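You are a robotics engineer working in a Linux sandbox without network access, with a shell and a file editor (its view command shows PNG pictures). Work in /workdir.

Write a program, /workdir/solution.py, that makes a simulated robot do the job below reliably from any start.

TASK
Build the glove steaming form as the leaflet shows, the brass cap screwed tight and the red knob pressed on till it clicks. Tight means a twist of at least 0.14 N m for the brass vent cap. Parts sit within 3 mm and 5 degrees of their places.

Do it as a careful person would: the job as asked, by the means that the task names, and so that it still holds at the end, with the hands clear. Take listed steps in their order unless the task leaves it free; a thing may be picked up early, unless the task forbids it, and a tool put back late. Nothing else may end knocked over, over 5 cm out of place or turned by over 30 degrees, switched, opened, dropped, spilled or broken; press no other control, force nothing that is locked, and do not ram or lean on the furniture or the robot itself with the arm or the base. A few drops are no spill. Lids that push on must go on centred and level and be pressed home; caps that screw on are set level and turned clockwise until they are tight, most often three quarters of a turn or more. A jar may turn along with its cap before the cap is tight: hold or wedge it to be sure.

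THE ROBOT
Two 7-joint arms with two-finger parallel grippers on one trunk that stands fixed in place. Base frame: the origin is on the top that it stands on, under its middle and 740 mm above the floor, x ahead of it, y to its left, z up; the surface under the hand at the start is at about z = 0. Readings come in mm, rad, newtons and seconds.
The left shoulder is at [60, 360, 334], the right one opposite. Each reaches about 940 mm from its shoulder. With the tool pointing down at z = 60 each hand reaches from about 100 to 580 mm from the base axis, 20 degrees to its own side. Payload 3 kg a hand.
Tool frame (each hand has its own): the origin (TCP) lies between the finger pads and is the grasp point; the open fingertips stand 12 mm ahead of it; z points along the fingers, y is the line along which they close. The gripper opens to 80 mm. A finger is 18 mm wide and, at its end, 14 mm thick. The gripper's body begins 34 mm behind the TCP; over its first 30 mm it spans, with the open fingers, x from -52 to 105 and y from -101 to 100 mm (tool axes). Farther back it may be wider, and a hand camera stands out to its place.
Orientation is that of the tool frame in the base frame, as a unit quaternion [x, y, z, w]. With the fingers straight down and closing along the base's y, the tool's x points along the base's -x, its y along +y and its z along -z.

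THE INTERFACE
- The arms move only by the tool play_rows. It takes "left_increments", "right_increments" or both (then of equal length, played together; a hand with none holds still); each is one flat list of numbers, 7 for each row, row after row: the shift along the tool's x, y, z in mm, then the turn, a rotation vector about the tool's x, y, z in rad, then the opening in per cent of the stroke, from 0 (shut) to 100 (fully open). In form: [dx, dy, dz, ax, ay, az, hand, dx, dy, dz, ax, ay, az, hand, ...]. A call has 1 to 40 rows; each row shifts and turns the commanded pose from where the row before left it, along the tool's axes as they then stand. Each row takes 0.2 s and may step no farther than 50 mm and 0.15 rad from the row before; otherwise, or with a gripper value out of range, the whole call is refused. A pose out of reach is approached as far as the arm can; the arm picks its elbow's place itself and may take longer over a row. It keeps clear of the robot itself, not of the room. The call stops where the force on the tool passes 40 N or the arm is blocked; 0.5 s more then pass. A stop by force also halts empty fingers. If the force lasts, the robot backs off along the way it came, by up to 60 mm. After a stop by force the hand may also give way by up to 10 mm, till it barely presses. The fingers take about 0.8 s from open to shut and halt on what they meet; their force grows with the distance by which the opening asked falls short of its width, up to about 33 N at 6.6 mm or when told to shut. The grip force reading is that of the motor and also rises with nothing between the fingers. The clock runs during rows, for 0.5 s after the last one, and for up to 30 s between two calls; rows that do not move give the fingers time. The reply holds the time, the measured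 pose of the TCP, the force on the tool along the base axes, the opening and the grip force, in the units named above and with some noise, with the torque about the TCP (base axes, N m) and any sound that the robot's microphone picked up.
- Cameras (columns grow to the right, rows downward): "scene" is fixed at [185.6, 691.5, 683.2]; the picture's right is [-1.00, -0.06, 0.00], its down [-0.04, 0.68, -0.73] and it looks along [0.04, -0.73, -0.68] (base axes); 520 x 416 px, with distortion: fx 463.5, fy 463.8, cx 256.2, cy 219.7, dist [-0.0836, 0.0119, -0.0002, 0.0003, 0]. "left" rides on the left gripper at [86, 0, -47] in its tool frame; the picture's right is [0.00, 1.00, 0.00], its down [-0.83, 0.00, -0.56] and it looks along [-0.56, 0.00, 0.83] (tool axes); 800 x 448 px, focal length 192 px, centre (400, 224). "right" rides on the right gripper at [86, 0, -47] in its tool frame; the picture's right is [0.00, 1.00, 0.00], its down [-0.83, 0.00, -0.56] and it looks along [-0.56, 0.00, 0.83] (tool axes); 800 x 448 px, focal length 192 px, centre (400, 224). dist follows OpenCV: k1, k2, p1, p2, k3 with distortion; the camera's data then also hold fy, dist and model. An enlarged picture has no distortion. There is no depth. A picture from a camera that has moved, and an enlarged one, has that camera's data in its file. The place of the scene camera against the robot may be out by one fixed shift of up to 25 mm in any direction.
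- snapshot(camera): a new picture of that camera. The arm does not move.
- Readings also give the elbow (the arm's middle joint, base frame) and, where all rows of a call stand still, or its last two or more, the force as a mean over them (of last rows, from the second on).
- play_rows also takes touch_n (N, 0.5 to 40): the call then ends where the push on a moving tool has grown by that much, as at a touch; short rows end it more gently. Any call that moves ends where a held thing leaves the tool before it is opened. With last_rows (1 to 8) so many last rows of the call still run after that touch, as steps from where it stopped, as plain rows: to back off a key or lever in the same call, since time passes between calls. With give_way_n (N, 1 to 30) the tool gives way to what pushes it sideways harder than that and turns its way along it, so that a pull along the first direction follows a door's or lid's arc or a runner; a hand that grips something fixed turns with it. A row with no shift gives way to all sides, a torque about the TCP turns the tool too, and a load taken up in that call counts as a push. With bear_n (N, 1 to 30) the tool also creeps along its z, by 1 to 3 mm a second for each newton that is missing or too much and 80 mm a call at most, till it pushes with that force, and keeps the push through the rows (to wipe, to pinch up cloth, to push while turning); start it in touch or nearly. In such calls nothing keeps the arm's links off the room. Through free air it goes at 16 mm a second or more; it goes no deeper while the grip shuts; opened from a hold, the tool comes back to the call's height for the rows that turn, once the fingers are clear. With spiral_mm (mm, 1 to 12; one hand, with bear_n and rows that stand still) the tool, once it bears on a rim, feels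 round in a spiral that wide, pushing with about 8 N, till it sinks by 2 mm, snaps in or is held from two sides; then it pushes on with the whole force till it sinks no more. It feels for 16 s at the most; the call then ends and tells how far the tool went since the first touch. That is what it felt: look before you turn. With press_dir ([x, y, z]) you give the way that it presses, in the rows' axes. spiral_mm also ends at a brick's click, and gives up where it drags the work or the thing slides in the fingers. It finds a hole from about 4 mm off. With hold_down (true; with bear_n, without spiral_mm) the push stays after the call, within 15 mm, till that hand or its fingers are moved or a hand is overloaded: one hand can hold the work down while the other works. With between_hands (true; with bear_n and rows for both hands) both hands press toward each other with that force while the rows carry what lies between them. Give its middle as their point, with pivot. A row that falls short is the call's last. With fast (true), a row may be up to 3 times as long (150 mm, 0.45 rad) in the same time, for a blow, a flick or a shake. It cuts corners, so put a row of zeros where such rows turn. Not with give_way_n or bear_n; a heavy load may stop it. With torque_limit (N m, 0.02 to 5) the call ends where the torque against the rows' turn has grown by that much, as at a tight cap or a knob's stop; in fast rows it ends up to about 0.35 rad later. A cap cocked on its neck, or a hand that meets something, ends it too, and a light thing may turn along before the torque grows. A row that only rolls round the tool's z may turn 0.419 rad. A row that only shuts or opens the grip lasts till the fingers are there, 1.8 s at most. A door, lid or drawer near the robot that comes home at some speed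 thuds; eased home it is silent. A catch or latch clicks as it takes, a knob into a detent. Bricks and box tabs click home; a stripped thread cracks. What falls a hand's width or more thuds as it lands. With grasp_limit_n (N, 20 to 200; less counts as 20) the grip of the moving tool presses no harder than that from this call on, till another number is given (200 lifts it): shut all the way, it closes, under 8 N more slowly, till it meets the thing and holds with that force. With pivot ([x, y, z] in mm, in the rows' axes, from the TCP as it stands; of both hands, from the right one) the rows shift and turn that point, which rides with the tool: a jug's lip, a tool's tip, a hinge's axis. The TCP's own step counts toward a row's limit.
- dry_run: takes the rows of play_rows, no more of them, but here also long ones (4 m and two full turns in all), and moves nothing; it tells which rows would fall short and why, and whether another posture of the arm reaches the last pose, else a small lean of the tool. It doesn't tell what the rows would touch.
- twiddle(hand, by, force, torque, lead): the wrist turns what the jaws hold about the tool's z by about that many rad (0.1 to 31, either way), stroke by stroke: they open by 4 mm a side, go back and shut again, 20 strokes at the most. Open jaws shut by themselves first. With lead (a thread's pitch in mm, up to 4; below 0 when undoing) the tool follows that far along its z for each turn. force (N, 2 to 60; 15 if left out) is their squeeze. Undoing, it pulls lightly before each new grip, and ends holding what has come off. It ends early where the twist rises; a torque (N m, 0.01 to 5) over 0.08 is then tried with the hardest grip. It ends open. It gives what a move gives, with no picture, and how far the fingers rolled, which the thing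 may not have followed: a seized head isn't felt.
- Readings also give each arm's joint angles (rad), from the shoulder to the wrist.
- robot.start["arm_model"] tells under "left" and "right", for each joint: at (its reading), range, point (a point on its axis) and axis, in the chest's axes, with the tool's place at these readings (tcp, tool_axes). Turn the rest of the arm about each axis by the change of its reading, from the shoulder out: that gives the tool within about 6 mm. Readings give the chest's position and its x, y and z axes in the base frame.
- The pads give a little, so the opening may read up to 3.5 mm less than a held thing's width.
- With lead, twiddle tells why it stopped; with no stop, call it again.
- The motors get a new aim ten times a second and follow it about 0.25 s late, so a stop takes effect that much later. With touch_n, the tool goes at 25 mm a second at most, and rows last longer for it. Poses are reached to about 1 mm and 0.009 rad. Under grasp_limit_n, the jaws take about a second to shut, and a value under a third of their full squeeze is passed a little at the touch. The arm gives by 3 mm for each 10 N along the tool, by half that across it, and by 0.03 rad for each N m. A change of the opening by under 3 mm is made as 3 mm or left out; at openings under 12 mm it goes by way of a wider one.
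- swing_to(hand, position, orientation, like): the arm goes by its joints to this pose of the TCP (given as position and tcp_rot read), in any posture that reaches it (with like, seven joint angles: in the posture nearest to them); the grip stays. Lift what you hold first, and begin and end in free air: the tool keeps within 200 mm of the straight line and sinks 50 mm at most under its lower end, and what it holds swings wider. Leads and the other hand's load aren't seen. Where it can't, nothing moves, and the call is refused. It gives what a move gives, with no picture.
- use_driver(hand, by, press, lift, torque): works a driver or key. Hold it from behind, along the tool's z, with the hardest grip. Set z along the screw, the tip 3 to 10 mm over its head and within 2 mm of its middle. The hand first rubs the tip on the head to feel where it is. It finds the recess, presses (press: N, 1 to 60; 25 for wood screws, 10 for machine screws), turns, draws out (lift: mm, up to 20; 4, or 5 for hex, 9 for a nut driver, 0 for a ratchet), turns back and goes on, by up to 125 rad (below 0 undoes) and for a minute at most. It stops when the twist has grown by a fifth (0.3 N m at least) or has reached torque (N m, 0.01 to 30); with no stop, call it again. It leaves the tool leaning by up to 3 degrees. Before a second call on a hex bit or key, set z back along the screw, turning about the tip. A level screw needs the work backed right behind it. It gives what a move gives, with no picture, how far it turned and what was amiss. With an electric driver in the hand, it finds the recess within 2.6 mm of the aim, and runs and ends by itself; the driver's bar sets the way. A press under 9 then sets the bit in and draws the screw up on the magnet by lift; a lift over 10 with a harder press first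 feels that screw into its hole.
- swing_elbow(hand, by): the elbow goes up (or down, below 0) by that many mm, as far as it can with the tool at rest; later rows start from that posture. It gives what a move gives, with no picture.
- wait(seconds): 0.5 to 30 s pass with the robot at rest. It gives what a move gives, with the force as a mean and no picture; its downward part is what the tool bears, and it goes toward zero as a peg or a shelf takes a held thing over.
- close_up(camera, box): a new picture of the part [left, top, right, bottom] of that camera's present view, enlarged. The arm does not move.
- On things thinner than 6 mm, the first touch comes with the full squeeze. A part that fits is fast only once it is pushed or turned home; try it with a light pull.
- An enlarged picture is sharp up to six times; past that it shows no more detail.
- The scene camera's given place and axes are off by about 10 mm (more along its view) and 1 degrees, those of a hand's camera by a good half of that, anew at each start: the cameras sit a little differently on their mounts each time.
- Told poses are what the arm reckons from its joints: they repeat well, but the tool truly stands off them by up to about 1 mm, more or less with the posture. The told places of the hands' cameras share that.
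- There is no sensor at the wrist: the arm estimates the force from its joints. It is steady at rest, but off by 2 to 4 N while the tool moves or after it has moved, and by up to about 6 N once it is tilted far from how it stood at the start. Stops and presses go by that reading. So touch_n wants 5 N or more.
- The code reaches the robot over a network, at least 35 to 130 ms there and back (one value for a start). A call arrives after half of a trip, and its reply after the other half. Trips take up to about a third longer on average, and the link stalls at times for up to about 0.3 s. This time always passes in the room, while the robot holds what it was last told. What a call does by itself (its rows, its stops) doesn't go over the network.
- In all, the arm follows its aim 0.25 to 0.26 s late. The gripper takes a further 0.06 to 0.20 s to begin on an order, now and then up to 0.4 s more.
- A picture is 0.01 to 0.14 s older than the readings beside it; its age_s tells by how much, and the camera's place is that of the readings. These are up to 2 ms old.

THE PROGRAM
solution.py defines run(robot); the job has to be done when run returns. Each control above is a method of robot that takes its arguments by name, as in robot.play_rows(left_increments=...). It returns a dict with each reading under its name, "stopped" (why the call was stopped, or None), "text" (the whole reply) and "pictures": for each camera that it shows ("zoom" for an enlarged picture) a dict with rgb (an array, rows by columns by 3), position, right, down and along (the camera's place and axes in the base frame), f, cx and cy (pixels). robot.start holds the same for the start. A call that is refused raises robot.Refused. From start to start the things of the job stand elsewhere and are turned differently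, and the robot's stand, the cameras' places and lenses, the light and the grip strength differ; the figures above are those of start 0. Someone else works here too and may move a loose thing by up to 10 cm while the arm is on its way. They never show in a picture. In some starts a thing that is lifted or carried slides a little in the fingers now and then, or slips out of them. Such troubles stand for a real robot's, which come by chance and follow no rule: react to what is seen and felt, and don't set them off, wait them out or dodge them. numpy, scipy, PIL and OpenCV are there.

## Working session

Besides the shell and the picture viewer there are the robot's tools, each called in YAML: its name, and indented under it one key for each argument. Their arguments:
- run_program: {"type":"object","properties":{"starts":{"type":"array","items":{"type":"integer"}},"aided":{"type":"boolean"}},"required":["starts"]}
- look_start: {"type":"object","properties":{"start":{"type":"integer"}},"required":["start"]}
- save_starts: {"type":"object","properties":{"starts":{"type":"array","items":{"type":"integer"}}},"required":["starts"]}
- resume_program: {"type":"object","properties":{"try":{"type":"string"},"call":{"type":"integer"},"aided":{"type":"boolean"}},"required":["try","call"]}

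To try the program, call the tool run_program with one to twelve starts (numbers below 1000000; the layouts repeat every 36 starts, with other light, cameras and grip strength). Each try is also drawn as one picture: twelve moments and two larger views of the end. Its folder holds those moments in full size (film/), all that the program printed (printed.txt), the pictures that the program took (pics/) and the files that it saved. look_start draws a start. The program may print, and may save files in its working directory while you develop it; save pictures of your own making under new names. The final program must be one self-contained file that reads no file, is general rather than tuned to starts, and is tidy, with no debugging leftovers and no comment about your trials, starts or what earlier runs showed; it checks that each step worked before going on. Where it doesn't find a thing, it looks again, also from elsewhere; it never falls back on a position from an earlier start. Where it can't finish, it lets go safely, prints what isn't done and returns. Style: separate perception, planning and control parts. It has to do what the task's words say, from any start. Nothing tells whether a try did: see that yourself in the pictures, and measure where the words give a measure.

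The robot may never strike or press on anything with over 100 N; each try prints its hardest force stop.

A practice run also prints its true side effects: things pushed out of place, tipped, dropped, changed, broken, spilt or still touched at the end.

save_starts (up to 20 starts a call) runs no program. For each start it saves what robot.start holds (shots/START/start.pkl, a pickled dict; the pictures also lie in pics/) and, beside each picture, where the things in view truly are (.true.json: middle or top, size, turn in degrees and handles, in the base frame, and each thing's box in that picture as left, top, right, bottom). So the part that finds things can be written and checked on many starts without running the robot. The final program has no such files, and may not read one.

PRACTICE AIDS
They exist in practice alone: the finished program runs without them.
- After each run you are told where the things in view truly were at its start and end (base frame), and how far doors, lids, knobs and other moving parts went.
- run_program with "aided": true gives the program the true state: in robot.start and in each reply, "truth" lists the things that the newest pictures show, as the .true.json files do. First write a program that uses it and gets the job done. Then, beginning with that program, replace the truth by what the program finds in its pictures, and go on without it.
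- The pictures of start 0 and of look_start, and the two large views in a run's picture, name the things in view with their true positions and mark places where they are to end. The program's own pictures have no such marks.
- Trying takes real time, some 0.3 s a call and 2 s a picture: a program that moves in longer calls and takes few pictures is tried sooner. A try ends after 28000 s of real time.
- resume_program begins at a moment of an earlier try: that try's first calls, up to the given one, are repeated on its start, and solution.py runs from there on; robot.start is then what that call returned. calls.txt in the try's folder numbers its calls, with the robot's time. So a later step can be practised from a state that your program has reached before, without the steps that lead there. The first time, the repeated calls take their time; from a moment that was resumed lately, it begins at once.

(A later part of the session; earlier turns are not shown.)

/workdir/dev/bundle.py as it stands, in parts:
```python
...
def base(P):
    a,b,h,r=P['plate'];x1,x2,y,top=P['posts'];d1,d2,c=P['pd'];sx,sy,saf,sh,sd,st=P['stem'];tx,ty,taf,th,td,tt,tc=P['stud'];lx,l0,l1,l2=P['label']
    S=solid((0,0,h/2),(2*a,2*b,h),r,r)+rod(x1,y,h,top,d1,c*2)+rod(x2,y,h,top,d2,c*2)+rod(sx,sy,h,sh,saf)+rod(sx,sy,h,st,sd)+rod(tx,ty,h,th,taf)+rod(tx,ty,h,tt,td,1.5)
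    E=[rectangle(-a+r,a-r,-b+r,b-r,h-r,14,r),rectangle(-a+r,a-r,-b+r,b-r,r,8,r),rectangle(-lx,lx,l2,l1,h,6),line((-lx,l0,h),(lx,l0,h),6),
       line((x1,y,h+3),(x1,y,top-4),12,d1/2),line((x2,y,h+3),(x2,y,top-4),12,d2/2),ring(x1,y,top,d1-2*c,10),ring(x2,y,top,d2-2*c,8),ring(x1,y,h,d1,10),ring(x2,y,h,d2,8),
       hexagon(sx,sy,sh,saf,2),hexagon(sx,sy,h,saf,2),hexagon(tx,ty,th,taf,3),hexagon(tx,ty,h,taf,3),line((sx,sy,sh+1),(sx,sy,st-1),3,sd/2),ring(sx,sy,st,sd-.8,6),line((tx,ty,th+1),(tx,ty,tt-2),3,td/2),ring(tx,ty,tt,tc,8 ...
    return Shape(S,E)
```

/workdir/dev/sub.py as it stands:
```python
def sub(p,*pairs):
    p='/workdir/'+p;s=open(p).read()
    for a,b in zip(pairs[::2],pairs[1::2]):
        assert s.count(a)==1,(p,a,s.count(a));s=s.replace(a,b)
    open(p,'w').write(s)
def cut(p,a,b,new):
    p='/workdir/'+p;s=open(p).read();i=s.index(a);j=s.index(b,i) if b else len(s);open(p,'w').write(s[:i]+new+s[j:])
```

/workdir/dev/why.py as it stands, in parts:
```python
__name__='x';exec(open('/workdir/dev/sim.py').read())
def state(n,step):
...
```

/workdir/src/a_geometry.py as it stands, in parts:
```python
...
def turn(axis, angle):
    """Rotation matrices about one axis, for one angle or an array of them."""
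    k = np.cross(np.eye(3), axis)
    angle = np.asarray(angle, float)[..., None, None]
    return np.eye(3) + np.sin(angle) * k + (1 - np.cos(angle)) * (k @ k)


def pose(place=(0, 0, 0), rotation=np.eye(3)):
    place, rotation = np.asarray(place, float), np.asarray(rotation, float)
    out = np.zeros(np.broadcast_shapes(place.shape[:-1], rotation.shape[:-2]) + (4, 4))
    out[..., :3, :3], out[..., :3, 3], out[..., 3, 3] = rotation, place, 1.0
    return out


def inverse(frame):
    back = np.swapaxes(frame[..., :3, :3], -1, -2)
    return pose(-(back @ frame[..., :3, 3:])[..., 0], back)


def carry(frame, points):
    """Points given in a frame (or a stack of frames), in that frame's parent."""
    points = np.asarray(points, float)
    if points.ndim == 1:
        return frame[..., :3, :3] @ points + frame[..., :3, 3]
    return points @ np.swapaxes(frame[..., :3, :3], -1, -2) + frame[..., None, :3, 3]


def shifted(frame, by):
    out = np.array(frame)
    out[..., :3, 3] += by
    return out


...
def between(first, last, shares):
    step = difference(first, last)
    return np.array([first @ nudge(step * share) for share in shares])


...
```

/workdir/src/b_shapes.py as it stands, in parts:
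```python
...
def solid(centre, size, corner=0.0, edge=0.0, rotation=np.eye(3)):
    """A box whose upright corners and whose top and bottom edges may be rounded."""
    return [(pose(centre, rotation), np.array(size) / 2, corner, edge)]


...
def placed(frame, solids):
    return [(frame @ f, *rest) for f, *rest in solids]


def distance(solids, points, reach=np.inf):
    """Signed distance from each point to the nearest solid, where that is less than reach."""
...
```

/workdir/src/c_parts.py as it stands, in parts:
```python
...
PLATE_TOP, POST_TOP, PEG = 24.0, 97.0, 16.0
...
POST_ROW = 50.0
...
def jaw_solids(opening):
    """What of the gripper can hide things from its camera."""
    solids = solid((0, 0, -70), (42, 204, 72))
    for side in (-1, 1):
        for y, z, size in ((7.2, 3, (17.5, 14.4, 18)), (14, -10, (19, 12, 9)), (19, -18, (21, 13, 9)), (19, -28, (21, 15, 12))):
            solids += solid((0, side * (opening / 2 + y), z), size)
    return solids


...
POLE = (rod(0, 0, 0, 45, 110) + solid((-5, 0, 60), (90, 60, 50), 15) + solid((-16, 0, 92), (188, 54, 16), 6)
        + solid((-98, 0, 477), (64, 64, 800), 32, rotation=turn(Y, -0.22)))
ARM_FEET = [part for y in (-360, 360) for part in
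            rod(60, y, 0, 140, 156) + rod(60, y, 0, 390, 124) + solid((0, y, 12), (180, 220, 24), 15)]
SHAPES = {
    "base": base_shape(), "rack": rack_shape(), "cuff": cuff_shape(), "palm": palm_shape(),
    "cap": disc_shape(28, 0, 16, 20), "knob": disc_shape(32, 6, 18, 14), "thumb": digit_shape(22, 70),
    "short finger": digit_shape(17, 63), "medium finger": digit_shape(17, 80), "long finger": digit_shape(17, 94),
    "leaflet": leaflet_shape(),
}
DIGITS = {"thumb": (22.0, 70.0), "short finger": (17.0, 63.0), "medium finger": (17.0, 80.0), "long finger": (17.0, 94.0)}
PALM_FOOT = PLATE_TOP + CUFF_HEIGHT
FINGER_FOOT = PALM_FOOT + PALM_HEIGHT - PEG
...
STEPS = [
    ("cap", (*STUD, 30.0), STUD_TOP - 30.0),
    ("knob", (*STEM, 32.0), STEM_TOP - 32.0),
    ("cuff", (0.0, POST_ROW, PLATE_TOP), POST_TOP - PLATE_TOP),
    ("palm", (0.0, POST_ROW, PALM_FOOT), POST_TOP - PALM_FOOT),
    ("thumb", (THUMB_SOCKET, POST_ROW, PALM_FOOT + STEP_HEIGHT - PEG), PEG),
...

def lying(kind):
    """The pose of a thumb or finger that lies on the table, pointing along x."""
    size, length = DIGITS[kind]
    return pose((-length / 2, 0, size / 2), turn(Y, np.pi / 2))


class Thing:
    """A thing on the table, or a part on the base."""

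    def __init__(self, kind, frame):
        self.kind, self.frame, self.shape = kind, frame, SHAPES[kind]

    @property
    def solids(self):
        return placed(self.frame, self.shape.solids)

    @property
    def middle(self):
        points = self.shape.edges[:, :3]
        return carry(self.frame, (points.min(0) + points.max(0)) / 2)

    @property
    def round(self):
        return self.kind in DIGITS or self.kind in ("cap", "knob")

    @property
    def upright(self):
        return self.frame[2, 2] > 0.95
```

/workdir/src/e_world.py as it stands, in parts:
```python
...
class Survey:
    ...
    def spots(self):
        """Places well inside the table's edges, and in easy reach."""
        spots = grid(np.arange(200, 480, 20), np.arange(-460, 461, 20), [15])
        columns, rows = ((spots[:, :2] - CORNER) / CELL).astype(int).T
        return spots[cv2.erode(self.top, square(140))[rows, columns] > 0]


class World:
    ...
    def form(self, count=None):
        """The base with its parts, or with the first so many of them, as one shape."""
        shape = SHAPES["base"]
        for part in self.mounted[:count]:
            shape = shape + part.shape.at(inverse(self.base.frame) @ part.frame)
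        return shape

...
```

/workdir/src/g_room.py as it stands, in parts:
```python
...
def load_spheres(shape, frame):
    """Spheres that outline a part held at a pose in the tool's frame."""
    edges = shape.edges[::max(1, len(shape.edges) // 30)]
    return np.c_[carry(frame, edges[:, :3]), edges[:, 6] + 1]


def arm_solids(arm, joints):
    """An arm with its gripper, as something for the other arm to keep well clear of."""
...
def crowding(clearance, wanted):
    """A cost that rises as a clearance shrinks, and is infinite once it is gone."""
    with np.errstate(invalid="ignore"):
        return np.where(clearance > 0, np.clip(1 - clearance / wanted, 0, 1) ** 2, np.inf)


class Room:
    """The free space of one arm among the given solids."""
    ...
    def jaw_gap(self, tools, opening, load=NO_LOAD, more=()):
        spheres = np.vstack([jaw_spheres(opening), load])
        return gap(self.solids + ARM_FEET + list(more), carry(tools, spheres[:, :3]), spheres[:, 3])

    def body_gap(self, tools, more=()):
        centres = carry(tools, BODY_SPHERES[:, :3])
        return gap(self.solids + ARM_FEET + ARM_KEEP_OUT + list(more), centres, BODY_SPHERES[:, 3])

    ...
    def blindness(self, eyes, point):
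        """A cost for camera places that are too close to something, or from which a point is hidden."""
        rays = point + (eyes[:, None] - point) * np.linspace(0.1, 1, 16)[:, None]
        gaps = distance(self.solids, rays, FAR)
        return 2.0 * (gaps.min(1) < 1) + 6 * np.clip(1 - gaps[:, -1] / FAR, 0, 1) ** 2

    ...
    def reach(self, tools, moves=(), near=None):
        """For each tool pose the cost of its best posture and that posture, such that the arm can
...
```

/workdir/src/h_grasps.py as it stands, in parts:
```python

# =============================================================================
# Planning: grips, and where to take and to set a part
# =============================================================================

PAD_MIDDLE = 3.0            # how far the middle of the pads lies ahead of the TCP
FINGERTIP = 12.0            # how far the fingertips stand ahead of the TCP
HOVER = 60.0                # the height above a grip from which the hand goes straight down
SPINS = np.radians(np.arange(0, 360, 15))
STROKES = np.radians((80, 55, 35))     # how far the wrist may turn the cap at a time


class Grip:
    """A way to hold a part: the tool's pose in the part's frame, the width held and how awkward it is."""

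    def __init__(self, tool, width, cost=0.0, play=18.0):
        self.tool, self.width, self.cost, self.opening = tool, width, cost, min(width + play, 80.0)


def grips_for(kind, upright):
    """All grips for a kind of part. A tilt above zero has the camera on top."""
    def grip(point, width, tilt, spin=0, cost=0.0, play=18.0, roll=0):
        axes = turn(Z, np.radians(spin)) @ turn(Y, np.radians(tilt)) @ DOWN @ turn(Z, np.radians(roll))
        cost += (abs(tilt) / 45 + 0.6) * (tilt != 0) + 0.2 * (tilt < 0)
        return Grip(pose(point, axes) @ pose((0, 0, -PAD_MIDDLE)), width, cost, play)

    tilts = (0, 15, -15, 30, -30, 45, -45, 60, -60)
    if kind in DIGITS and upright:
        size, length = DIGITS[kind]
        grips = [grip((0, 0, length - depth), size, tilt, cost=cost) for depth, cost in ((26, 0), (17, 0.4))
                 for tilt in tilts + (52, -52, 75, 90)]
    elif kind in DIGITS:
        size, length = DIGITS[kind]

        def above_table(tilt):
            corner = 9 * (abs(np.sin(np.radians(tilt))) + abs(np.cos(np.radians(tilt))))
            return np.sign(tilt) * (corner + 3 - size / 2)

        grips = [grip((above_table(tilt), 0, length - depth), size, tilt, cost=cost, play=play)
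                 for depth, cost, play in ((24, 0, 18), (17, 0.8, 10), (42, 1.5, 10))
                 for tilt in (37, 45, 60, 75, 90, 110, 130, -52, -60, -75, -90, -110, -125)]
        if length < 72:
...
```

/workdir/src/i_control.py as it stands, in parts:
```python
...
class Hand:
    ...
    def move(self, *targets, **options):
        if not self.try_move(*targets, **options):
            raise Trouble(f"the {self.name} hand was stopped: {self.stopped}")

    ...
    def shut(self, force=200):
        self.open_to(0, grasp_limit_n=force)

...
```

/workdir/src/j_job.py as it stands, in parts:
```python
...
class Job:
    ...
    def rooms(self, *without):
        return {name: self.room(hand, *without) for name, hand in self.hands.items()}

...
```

```bash
cd /workdir; export OMP_NUM_THREADS=1 OPENBLAS_NUM_THREADS=1; cp -r src /tmp/src_026; python - <<'EOF'
import pickle
for n in (2,3): print([ {k:t[k] for k in t if k not in('box','name')} for t in pickle.load(open(f'runs/026_start19/survey{n}.pkl','rb'))['truth'] if 'cuff' in t['name']])
EOF
cat > /tmp/e.py <<'EOF'
import sys;sys.path.insert(0,'/workdir/dev')
from sub import *
cut('src/c_parts.py','def lying(kind):','class Thing:','''def rests_for(kind):
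    """The ways that a part can rest on a level face, each as its pose over the spot on which it rests."""
    height = SHAPES[kind].height
    rests = {"upright": pose(), "upside down": pose(height * Z, turn(X, np.pi))}
    if kind in DIGITS:
        return {"upright": pose(), "lying": pose((-height / 2, 0, DIGITS[kind][0] / 2), turn(Y, np.pi / 2))}
    if kind in DISCS:
        return {**rests, "lying": pose((-height / 2, 0, DISCS[kind] / 2), turn(Y, np.pi / 2))}
    if kind == "cuff":
        return {**rests, "lying": pose((0, 22.5, 19), turn(X, np.radians(95))), "lying back": pose((0, -22.5, 19), turn(X, np.radians(-95)))}
    return {**rests, "lying": pose((-41, 0, 40.2), turn(Y, np.pi / 2)),
            "flat": pose((0, 41, 12), turn(X, np.pi / 2)), "flat back": pose((0, -41, 12), turn(X, -np.pi / 2))}


RESTS = {kind: rests_for(kind) for kind, _, _ in STEPS}


''')
sub('src/c_parts.py','''        return self.kind in DIGITS or self.kind in ("cap", "knob")
''','''        return self.kind in DIGITS or self.kind in DISCS

    @property
    def rest(self):
        """The name of the way that it rests."""
        rests = RESTS.get(self.kind, {"upright": pose()})
        return max(rests, key=lambda name: rests[name][2, 2] * self.frame[2, 2] + (not self.round) * rests[name][2, :2] @ self.frame[2, :2]
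                   + self.round * np.linalg.norm(rests[name][2, :2]) * np.linalg.norm(self.frame[2, :2]))
''','''PALM_FOOT = PLATE_TOP''','''DISCS = {"cap": 28.0, "knob": 32.0}
PALM_FOOT = PLATE_TOP''','''    solids = solid((0, 0, -70), (42, 204, 72))
''','''    solids = solid((0, 0, -57), (42, 204, 46))
''')
cut('src/c_parts.py','''        rests = RESTS.get(self.kind''','''    @property
    def upright''','''        rests, up = RESTS.get(self.kind, {"upright": pose()}), self.frame[2, :3]
        if self.round:
            return min(rests, key=lambda name: abs(rests[name][2, 2] - up[2]))
        return max(rests, key=lambda name: rests[name][2, :3] @ up)

''')
open('/workdir/src/h_grasps.py','w').write('''

# =============================================================================
# Planning: grips, and where to take and to set a part
# =============================================================================

PAD_MIDDLE = 3.0            # how far the middle of the pads lies ahead of the TCP
FINGERTIP = 12.0            # how far the fingertips stand ahead of the TCP
HOVER = 60.0                # the height above a grip from which the hand goes straight down
SPINS = np.radians(np.arange(0, 360, 15))
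TILTS = (0, 15, -15, 30, -30, 45, -45, 60, -60)
STROKES = np.radians((80, 55, 35))      # how far the wrist may turn the cap at a time
LEEWAY = 40.0, np.radians(22)           # how far the base or the rack may be shifted and turned to make room


class Grip:
    """A way to hold a part: the tool's pose in the part's frame, the width held, and how awkward it is.

    The fingers come down at the start pose. Where that differs, they slide or turn the part as they shut."""

    def __init__(self, tool, width, opening, cost=0.0, start=None):
        self.tool, self.width, self.opening, self.cost = tool, width, min(opening, 80.0), cost
        self.start = tool if start is None else start

    def at(self, tool):
        return Grip(tool, self.width, self.opening)


def grip_at(point, width, tilt, spin=0, cost=0.0, play=18.0, roll=0, aside=0.0, skew=0):
    """The grip with the pads' middle at a point of the part. Angles are in degrees; a tilt above zero has the camera on top."""
    tilt, spin, roll, skew = np.radians((tilt, spin, roll, skew))
    pads = pose(point, turn(Z, spin) @ turn(Y, tilt) @ DOWN @ turn(Z, roll))
    tool, start = pads @ pose(-PAD_MIDDLE * Z), None
    if aside or skew:
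        start = pose(point, turn(X, skew)) @ pose(np.negative(point)) @ tool @ pose(aside * Y)
        play += width / np.cos(skew) - width + 18 * abs(np.tan(skew)) + 2 * abs(aside)
    return Grip(tool, width, width + play, cost + (abs(tilt) * 4 / np.pi + 0.6) * (tilt != 0) + 0.2 * (tilt < 0), start)


def over_table(size, tilt):
    """How far from the axis of a lying round part the pads' middle must be for their corners to clear the table."""
    corner = 9 * (abs(np.sin(np.radians(tilt))) + abs(np.cos(np.radians(tilt))))
    return np.sign(tilt) * max(0.0, corner + 3 - size / 2)


def digit_grips(size, length, rest):
    if rest == "upright":
        return [grip_at((0, 0, length - depth), size, tilt, cost=cost) for depth, cost in ((26, 0), (17, 0.4))
                for tilt in TILTS + (52, -52, 75, 90)]
    steep = (60, 75, 90, 110, 125, -60, -75, -90, -110, -125)
    ways = [(depth, tilt, {"cost": cost, "play": play}) for depth, cost, play in ((24, 0, 18), (17, 0.8, 10), (42, 1.5, 10))
            for tilt in (37, 45, -52) + steep]
    ways += [(depth, tilt, {"cost": 3, "play": 8, "aside": aside}) for depth in (20, 40) for aside in (-20, 20) for tilt in steep]
    ways += [(29, tilt, {"cost": 2 + abs(skew) / 20, "play": 7, "skew": skew}) for skew in (-38, -22, 22, 38) for tilt in steep]
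    return [grip_at((over_table(size, tilt), 0, length - depth), size, tilt, **options) for depth, tilt, options in ways]


def disc_grips(size, height, rest):
    low = height / 2 + 3.5
    if rest == "lying":
        return [grip_at((over_table(size, tilt), 0, low + 1), size, tilt) for tilt in (37, 45, 55, 75, 90, -45, -55, -75, -90)]
    if rest == "upside down":
        return [grip_at((0, 0, height - 15), size, tilt) for tilt in (135, 143, 127, -135, -143, -127)]
    grips = [grip_at((0, 0, low + rise), size, tilt, cost=rise / 3) for rise in (0, 2.5, 5, 7)
             for tilt in TILTS + (37, -37, 53) if rise < 3 or abs(tilt) > 20]
    return grips + [grip_at((0, 0, low + rise), size, tilt, cost=2 + rise / 3, play=8, aside=side * (36 - size / 2))
                    for rise, tilts in ((1, (0, 15)), (4, (30, 45, 50, -22, -30)), (6.5, (50, 55, -30))) for tilt in tilts for side in (-1, 1)]


def cuff_grips(rest):
    if rest == "upright":
        grips = [grip_at((x, 0, 40.5), 32, tilt, spin, cost) for x, cost in ((0, 0), (-12, 2), (12, 2))
                 for tilt in TILTS for spin in (0, 180)]
        return grips + [grip_at((0, 0, 40.5), 64, tilt, spin, 2.5) for tilt in TILTS for spin in (90, 270)]
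    height, tilts = (12, (125, 135, 145)) if rest == "upside down" else (29, (37, 45, 60, 75, 90))
    return [grip_at((0, 0, height), 66, side * tilt, spin) for tilt in tilts for side in (1, -1) for spin in (90, 270)]


def palm_grips(rest):
    if rest == "upright":
        return [grip_at((x, 0, z), 24, tilt, spin, cost) for x, z, cost in ((-4, 66, 0), (-22, 66, 1), (16, 66, 1), (-4, 75, 1))
                for tilt in TILTS for spin in (0, 180)]
    if rest in ("lying", "upside down"):
        height, tilts = (62, (37, 45, 60, 90)) if rest == "lying" else (24, (125, 135, 145))
        return [grip_at((-24, 0, height), 24, side * tilt, spin) for tilt in tilts for side in (1, -1) for spin in (0, 180)]
    return []


def grips_for(kind, rest):
    if kind in DIGITS:
        return digit_grips(*DIGITS[kind], rest)
    if kind in DISCS:
        return disc_grips(DISCS[kind], SHAPES[kind].height, rest)
    return cuff_grips(rest) if kind == "cuff" else palm_grips(rest)


GRIPS = {(kind, rest): grips_for(kind, rest) for kind in RESTS for rest in RESTS[kind]}
GRIPS["base", "upright"] = [grip_at((-0.5, POST_ROW, 86), 39, tilt, spin) for tilt in TILTS for spin in (90, 270)]
GRIPS["rack", "upright"] = [grip_at((x, 0, 14), 50, tilt, spin, abs(x) / 50) for x in (0, -70, 70) for tilt in TILTS[:5] for spin in (0, 180)]


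def spun(thing, frame):
    """The poses that a part may have at a place: a round one may be turned at will."""
    return frame @ pose(rotation=turn(Z, SPINS)) if thing.round else frame[None]


class Station:
    """Where a hand works: the tool's pose, the part's pose, and the posture from which it comes down by the rise."""

    def __init__(self, cost=np.inf, tool=None, part=None, rise=0.0, joints=None):
        self.cost, self.tool, self.part, self.rise, self.joints = cost, tool, part, rise, joints


def best_station(room, thing, frames, grip, rise, sight, near=None, path=()):
    """The best of a part's poses at which the hand can come down by the rise, shut or open, and go up again.

    sight gives a height above the station, and a point that the camera should see from there;
    path gives further poses for the tool to pass, in its own frame at the station."""
    tools = frames @ grip.start
    cost = np.where(tools[:, 2, 2] < 0.1, 0.0, np.inf)
    own = placed(frames[0], thing.shape.solids)
    onward = [tools @ step for step in path]
    lifts = [shifted(tools, height * Z) for height in np.linspace(0, rise, int(rise / 18) + 2)]
    for index, each in enumerate(lifts + onward):
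        able = np.isfinite(cost)
        jaws = np.minimum(room.jaw_gap(each[able], grip.opening), room.jaw_gap(each[able], grip.width) + 1)
        body = room.body_gap(each[able], own if index < len(lifts) else ())
        cost[able] = np.maximum(cost[able], 1.5 * crowding(jaws - 0.7, 5) + 3 * crowding(body - 1.5, 10))
        if np.isinf(cost).all():
            return Station()
    if grip.start is not grip.tool:
        load = load_spheres(thing.shape, inverse(grip.tool))
        cost += crowding(room.jaw_gap(shifted(tools, 6 * Z), (grip.width + grip.opening) / 2, load), 4)
    able = np.flatnonzero(np.isfinite(cost))
    if not len(able):
        return Station()
    cost[able] += room.blindness(carry(tools[able], MOUNT[:3, 3]) + sight[0] * Z, sight[1])
    moves = [each[able] for each in [lifts[len(lifts) // 2], tools] + onward[2::3]]
    strain, joints = room.reach(lifts[-1][able], moves, near)
    best = np.argmin(cost[able] + strain)
    return Station(cost[able][best] + strain[best], tools[able][best], frames[able][best], rise, joints[best])


def pick_station(room, thing, grip, path=()):
    return best_station(room, thing, spun(thing, thing.frame), grip, HOVER, (HOVER, thing.middle), path=path)


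def place_station(room, thing, grip, goal, near=None):
    held = Grip(grip.tool, grip.width, min(grip.width + 12, grip.opening))
    sight = (goal.travel + 4, goal.frame[:3, 3] + (goal.travel + 6) * Z)
    return best_station(room, thing, spun(thing, goal.frame), held, goal.travel + 35, sight, near)


def screw_station(room, cap, near):
    """From where to turn the cap, and by how much at a time."""
    stations = []
    for stroke in STROKES:
        path = pose(rotation=turn(Z, np.linspace(0, stroke, 10)[1:]))
        station = best_station(room, cap, spun(cap, cap.frame), Grip(pose(15.5 * Z, DOWN), 28, 40), 45, (45, cap.middle), near, path)
        station.cost, station.stroke = station.cost + 2 / stroke, stroke
        stations.append(station)
    return min(stations, key=lambda station: station.cost)


def press_station(room, thing, near):
    """From where to press on the top of a part with the shut fingertips."""
    grip = Grip(pose((thing.shape.height + FINGERTIP) * Z, DOWN), 0, 0)
    return best_station(room, thing, spun(thing, thing.frame), grip, 45, (45, thing.middle), near)


def resting_places(room, thing, rest, spots, count=3):
    """Poses for a part that is to rest in a certain way, at the most open spots of the table."""
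    room_at = np.minimum(*(distance(room.solids[1:] + ARM_FEET, spots + z * Z, 150.0) + z / 2 for z in (0, 50)))
    merit = room_at - 0.08 * np.linalg.norm(spots - (320, 0, 15), axis=1)
    angles = [0.0] if thing.round and rest == "upright" else SPINS[::3]
    frames = []
    for _ in range(count):
        spot = spots[merit.argmax()]
        merit[np.linalg.norm(spots - spot, axis=1) < 110] = -np.inf
        frames += [pose((*spot[:2], 0), turn(Z, angle)) @ RESTS[thing.kind][rest] for angle in angles]
    return frames


def useful_rests(thing):
    """The ways of resting from which a part can be brought to the form, the best first."""
    if thing.kind in DIGITS:
        return ["lying"]
    return ["upright"] if thing.upright else [rest for rest in ("upright", "lying", "lying back") if rest in RESTS[thing.kind]]


class Goal:
    """Where a thing is to go, how deep it slides in there, and whether that is its place on the form."""

    def __init__(self, frame, travel=0.0, final=False):
        self.frame, self.travel, self.final = frame, travel, final


class Transfer:
    """One hand's plan to take a thing and set it at a goal."""

    def __init__(self, cost=np.inf, thing=None, hand=None, grip=None, pick=None, goal=None):
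        self.cost, self.thing, self.hand, self.grip, self.pick, self.goal = cost, thing, hand, grip, pick, goal


class Carrier:
    """Finds how the hands can move one thing through the given rooms."""

    def __init__(self, rooms, thing, spots, handicap, banned):
        self.rooms, self.thing, self.spots, self._picks = rooms, thing, spots, {}
        self.choices = sorted(((grip.cost + handicap[hand], hand, grip) for hand in rooms for grip in GRIPS[thing.kind, thing.rest]
                               if (hand, grip) not in banned), key=lambda choice: choice[0])

    def pick(self, hand, grip):
        if (hand, grip) not in self._picks:
            self._picks[hand, grip] = pick_station(self.rooms[hand], self.thing, grip)
        return self._picks[hand, grip]

    def direct(self, goal, limit=np.inf):
        """The cheapest transfer by either hand that costs less than the limit."""
        best = Transfer()
        for cost, hand, grip in self.choices:
            if cost + 0.3 < limit and cost + self.pick(hand, grip).cost < limit:
                pick = self.pick(hand, grip)
                cost += pick.cost + place_station(self.rooms[hand], self.thing, grip, goal, pick.joints).cost
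                if cost < limit:
                    best, limit = Transfer(cost, self.thing, hand, grip, pick, goal), cost
        return best

    def endings(self, goal, rest):
        """The hands and grips that can set the part at a goal once it rests in a certain way, the cheapest first."""
        choices = [(grip.cost + place_station(room, self.thing, grip, goal).cost, hand, grip)
                   for hand, room in self.rooms.items() for grip in GRIPS[self.thing.kind, rest] if grip.start is grip.tool]
        return sorted((choice for choice in choices if choice[0] < np.inf), key=lambda choice: choice[0])[:24]

    def cheapest_pick(self, choices, thing):
        best = np.inf
        for cost, hand, grip in choices:
            if cost + 0.3 < best:
                best = min(best, cost + pick_station(self.rooms[hand], thing, grip).cost)
        return best

    def hardship(self, goal):
        """How awkward it is at best to take the part, plus how awkward to set it."""
        taking = self.cheapest_pick(self.choices, self.thing)
        return taking if taking == np.inf else taking + (self.endings(goal, useful_rests(self.thing)[0]) + [(np.inf,)])[0][0]

    def places(self, rest):
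        return resting_places(self.rooms[HANDS[0]], self.thing, rest, self.spots)

    def aside(self):
        """A transfer to any free spot."""
        best = Transfer(14.0)
        for frame in self.places(useful_rests(self.thing)[0])[::1 if self.thing.kind in DISCS else 3]:
            best = min(best, self.direct(Goal(frame), best.cost), key=lambda plan: plan.cost)
        return best

    def toward(self, goal):
        """The transfer to a goal; or where that is awkward, to a free spot from which it is easier."""
        best = self.direct(goal)
        total = best.cost
        for rest in useful_rests(self.thing) if total > 8 and any(each.cost < np.inf for each in self._picks.values()) else ():
            endings = self.endings(goal, rest)
            onward = [(self.cheapest_pick(endings, Thing(self.thing.kind, frame)) + 3, frame) for frame in self.places(rest)]
            for second, frame in sorted(onward, key=lambda pair: pair[0]):
                first = self.direct(Goal(frame), 2 * (total - second - 0.3)) if second < total else Transfer()
                if first.hand:
                    best, total = first, first.cost / 2 + second
        return best

    def drag(self, frame):
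        """The cheapest way to drag the thing over the table to a pose."""
        best, way = Transfer(), between(self.thing.frame, frame, np.linspace(0, 1, 7)[1:])
        for cost, hand, grip in self.choices:
            if cost + self.pick(hand, grip).cost < best.cost:
                pick = pick_station(self.rooms[hand], self.thing, grip, inverse(self.thing.frame @ grip.tool) @ way @ grip.tool)
                best = min(best, Transfer(cost + pick.cost, self.thing, hand, grip, pick, Goal(frame)), key=lambda plan: plan.cost)
        return best


class Planner:
    """Decides what to move next, so that a part gets to its place."""

    def __init__(self, world, arms, parks):
        self.world, self.arms = world, arms
        self.parked = {hand: arm_solids(arms[other], parks[other]) for hand, other in (HANDS, HANDS[::-1])}
        self.banned, self.dragged, self.favourite = set(), set(), HANDS[0]

    def room(self, hand, *without):
        """A hand's free space once the other one is out of the way."""
        return Room(self.arms[hand], self.world.solids(*without) + self.parked[hand])

    def carrier(self, thing, *gone):
        handicap = {hand: 0.7 * (hand != self.favourite) + sum(banned == hand for banned, _ in self.banned) for hand in HANDS}
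        return Carrier({hand: self.room(hand, thing, *gone) for hand in HANDS}, thing, self.world.spots, handicap, self.banned)

    def goal(self, seat, travel):
        return Goal(self.world.base.frame @ pose(seat), travel, True)

    def plan(self, part, seat, travel):
        """The next transfer: of the part itself, or else of something that stands in its way."""
        def hardship(*gone):
            return self.carrier(part, *gone).hardship(self.goal(seat, travel))

        plan = self.carrier(part).toward(self.goal(seat, travel))
        wanted = min(hardship() - 3, 12) if plan.cost > 9 else 0
        for blockers in self.blockers(part, not plan.hand) if wanted > 1 else ():
            if hardship(*blockers) < wanted:
                other = self.carrier(blockers[0]).aside() if blockers[0].kind in RESTS else self.make_room(blockers[0], hardship)
                if other.hand:
                    return other
        return plan if plan.hand or len(self.world.mounted) > 3 else self.make_room(self.world.base, hardship)

    def blockers(self, part, with_rack):
        """Groups of things that may be in the way to a part, each in the order in which to clear it."""
        near = sorted((thing for thing in self.world.loose if thing.kind in RESTS and thing is not part),
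                      key=lambda thing: np.linalg.norm(thing.middle - part.middle))
        groups = [[near[index] for index in group] for group in ([0], [1], [2], [0, 1], [0, 2], [0, 1, 2], [0, 1, 2, 3])
                  if group[-1] < len(near)]
        for rack in (thing for thing in self.world.loose if thing.kind == "rack" and with_rack):
            groups.append([thing for thing in near if distance(rack.solids, thing.frame[None, :3, 3])[0] < 0] + [rack])
        return groups

    def make_room(self, thing, hardship):
        """A small drag of the base or the rack, after which a part is easier to handle; each is dragged once at most."""
        riders, home = self.world.mounted if thing is self.world.base else [], thing.frame
        others, carrier = self.world.solids(thing, *riders) + POLE + ARM_FEET, self.carrier(thing, *riders)
        frames = [shifted(home, LEEWAY[0] * turn(Z, way) @ X) @ pose(rotation=turn(Z, LEEWAY[1] * spin))
                  for way in SPINS[::3] for spin in (0, -1, 1) if thing.kind not in self.dragged]
        gaps = [distance(others, carry(between(home, frame, (0.5, 1)), thing.shape.edges[:, :3]), FAR).min() for frame in frames]
        best = Transfer()
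        for index in np.argsort(gaps)[::-1]:
            drag = carrier.drag(frames[index]) if gaps[index] > 6 and best.cost > 9 else Transfer()
            if drag.hand:
                self.world.move(thing, frames[index])
                drag.cost += hardship()
                self.world.move(thing, home)
                best = min(best, drag, key=lambda plan: plan.cost)
        return best
''')
EOF
python /tmp/e.py
```

```text
[{'centre': [271.0, 366.0, 18.0], 'size': [68.0, 38.0, 45.0], 'yaw': -84.0, 'tilt': 97, 'foot_top_z': [-6.0, 41.0]}]
[{'centre': [271.0, 366.0, 18.0], 'size': [68.0, 38.0, 45.0], 'yaw': -84.0, 'tilt': 97, 'foot_top_z': [-6.0, 41.0]}]
```

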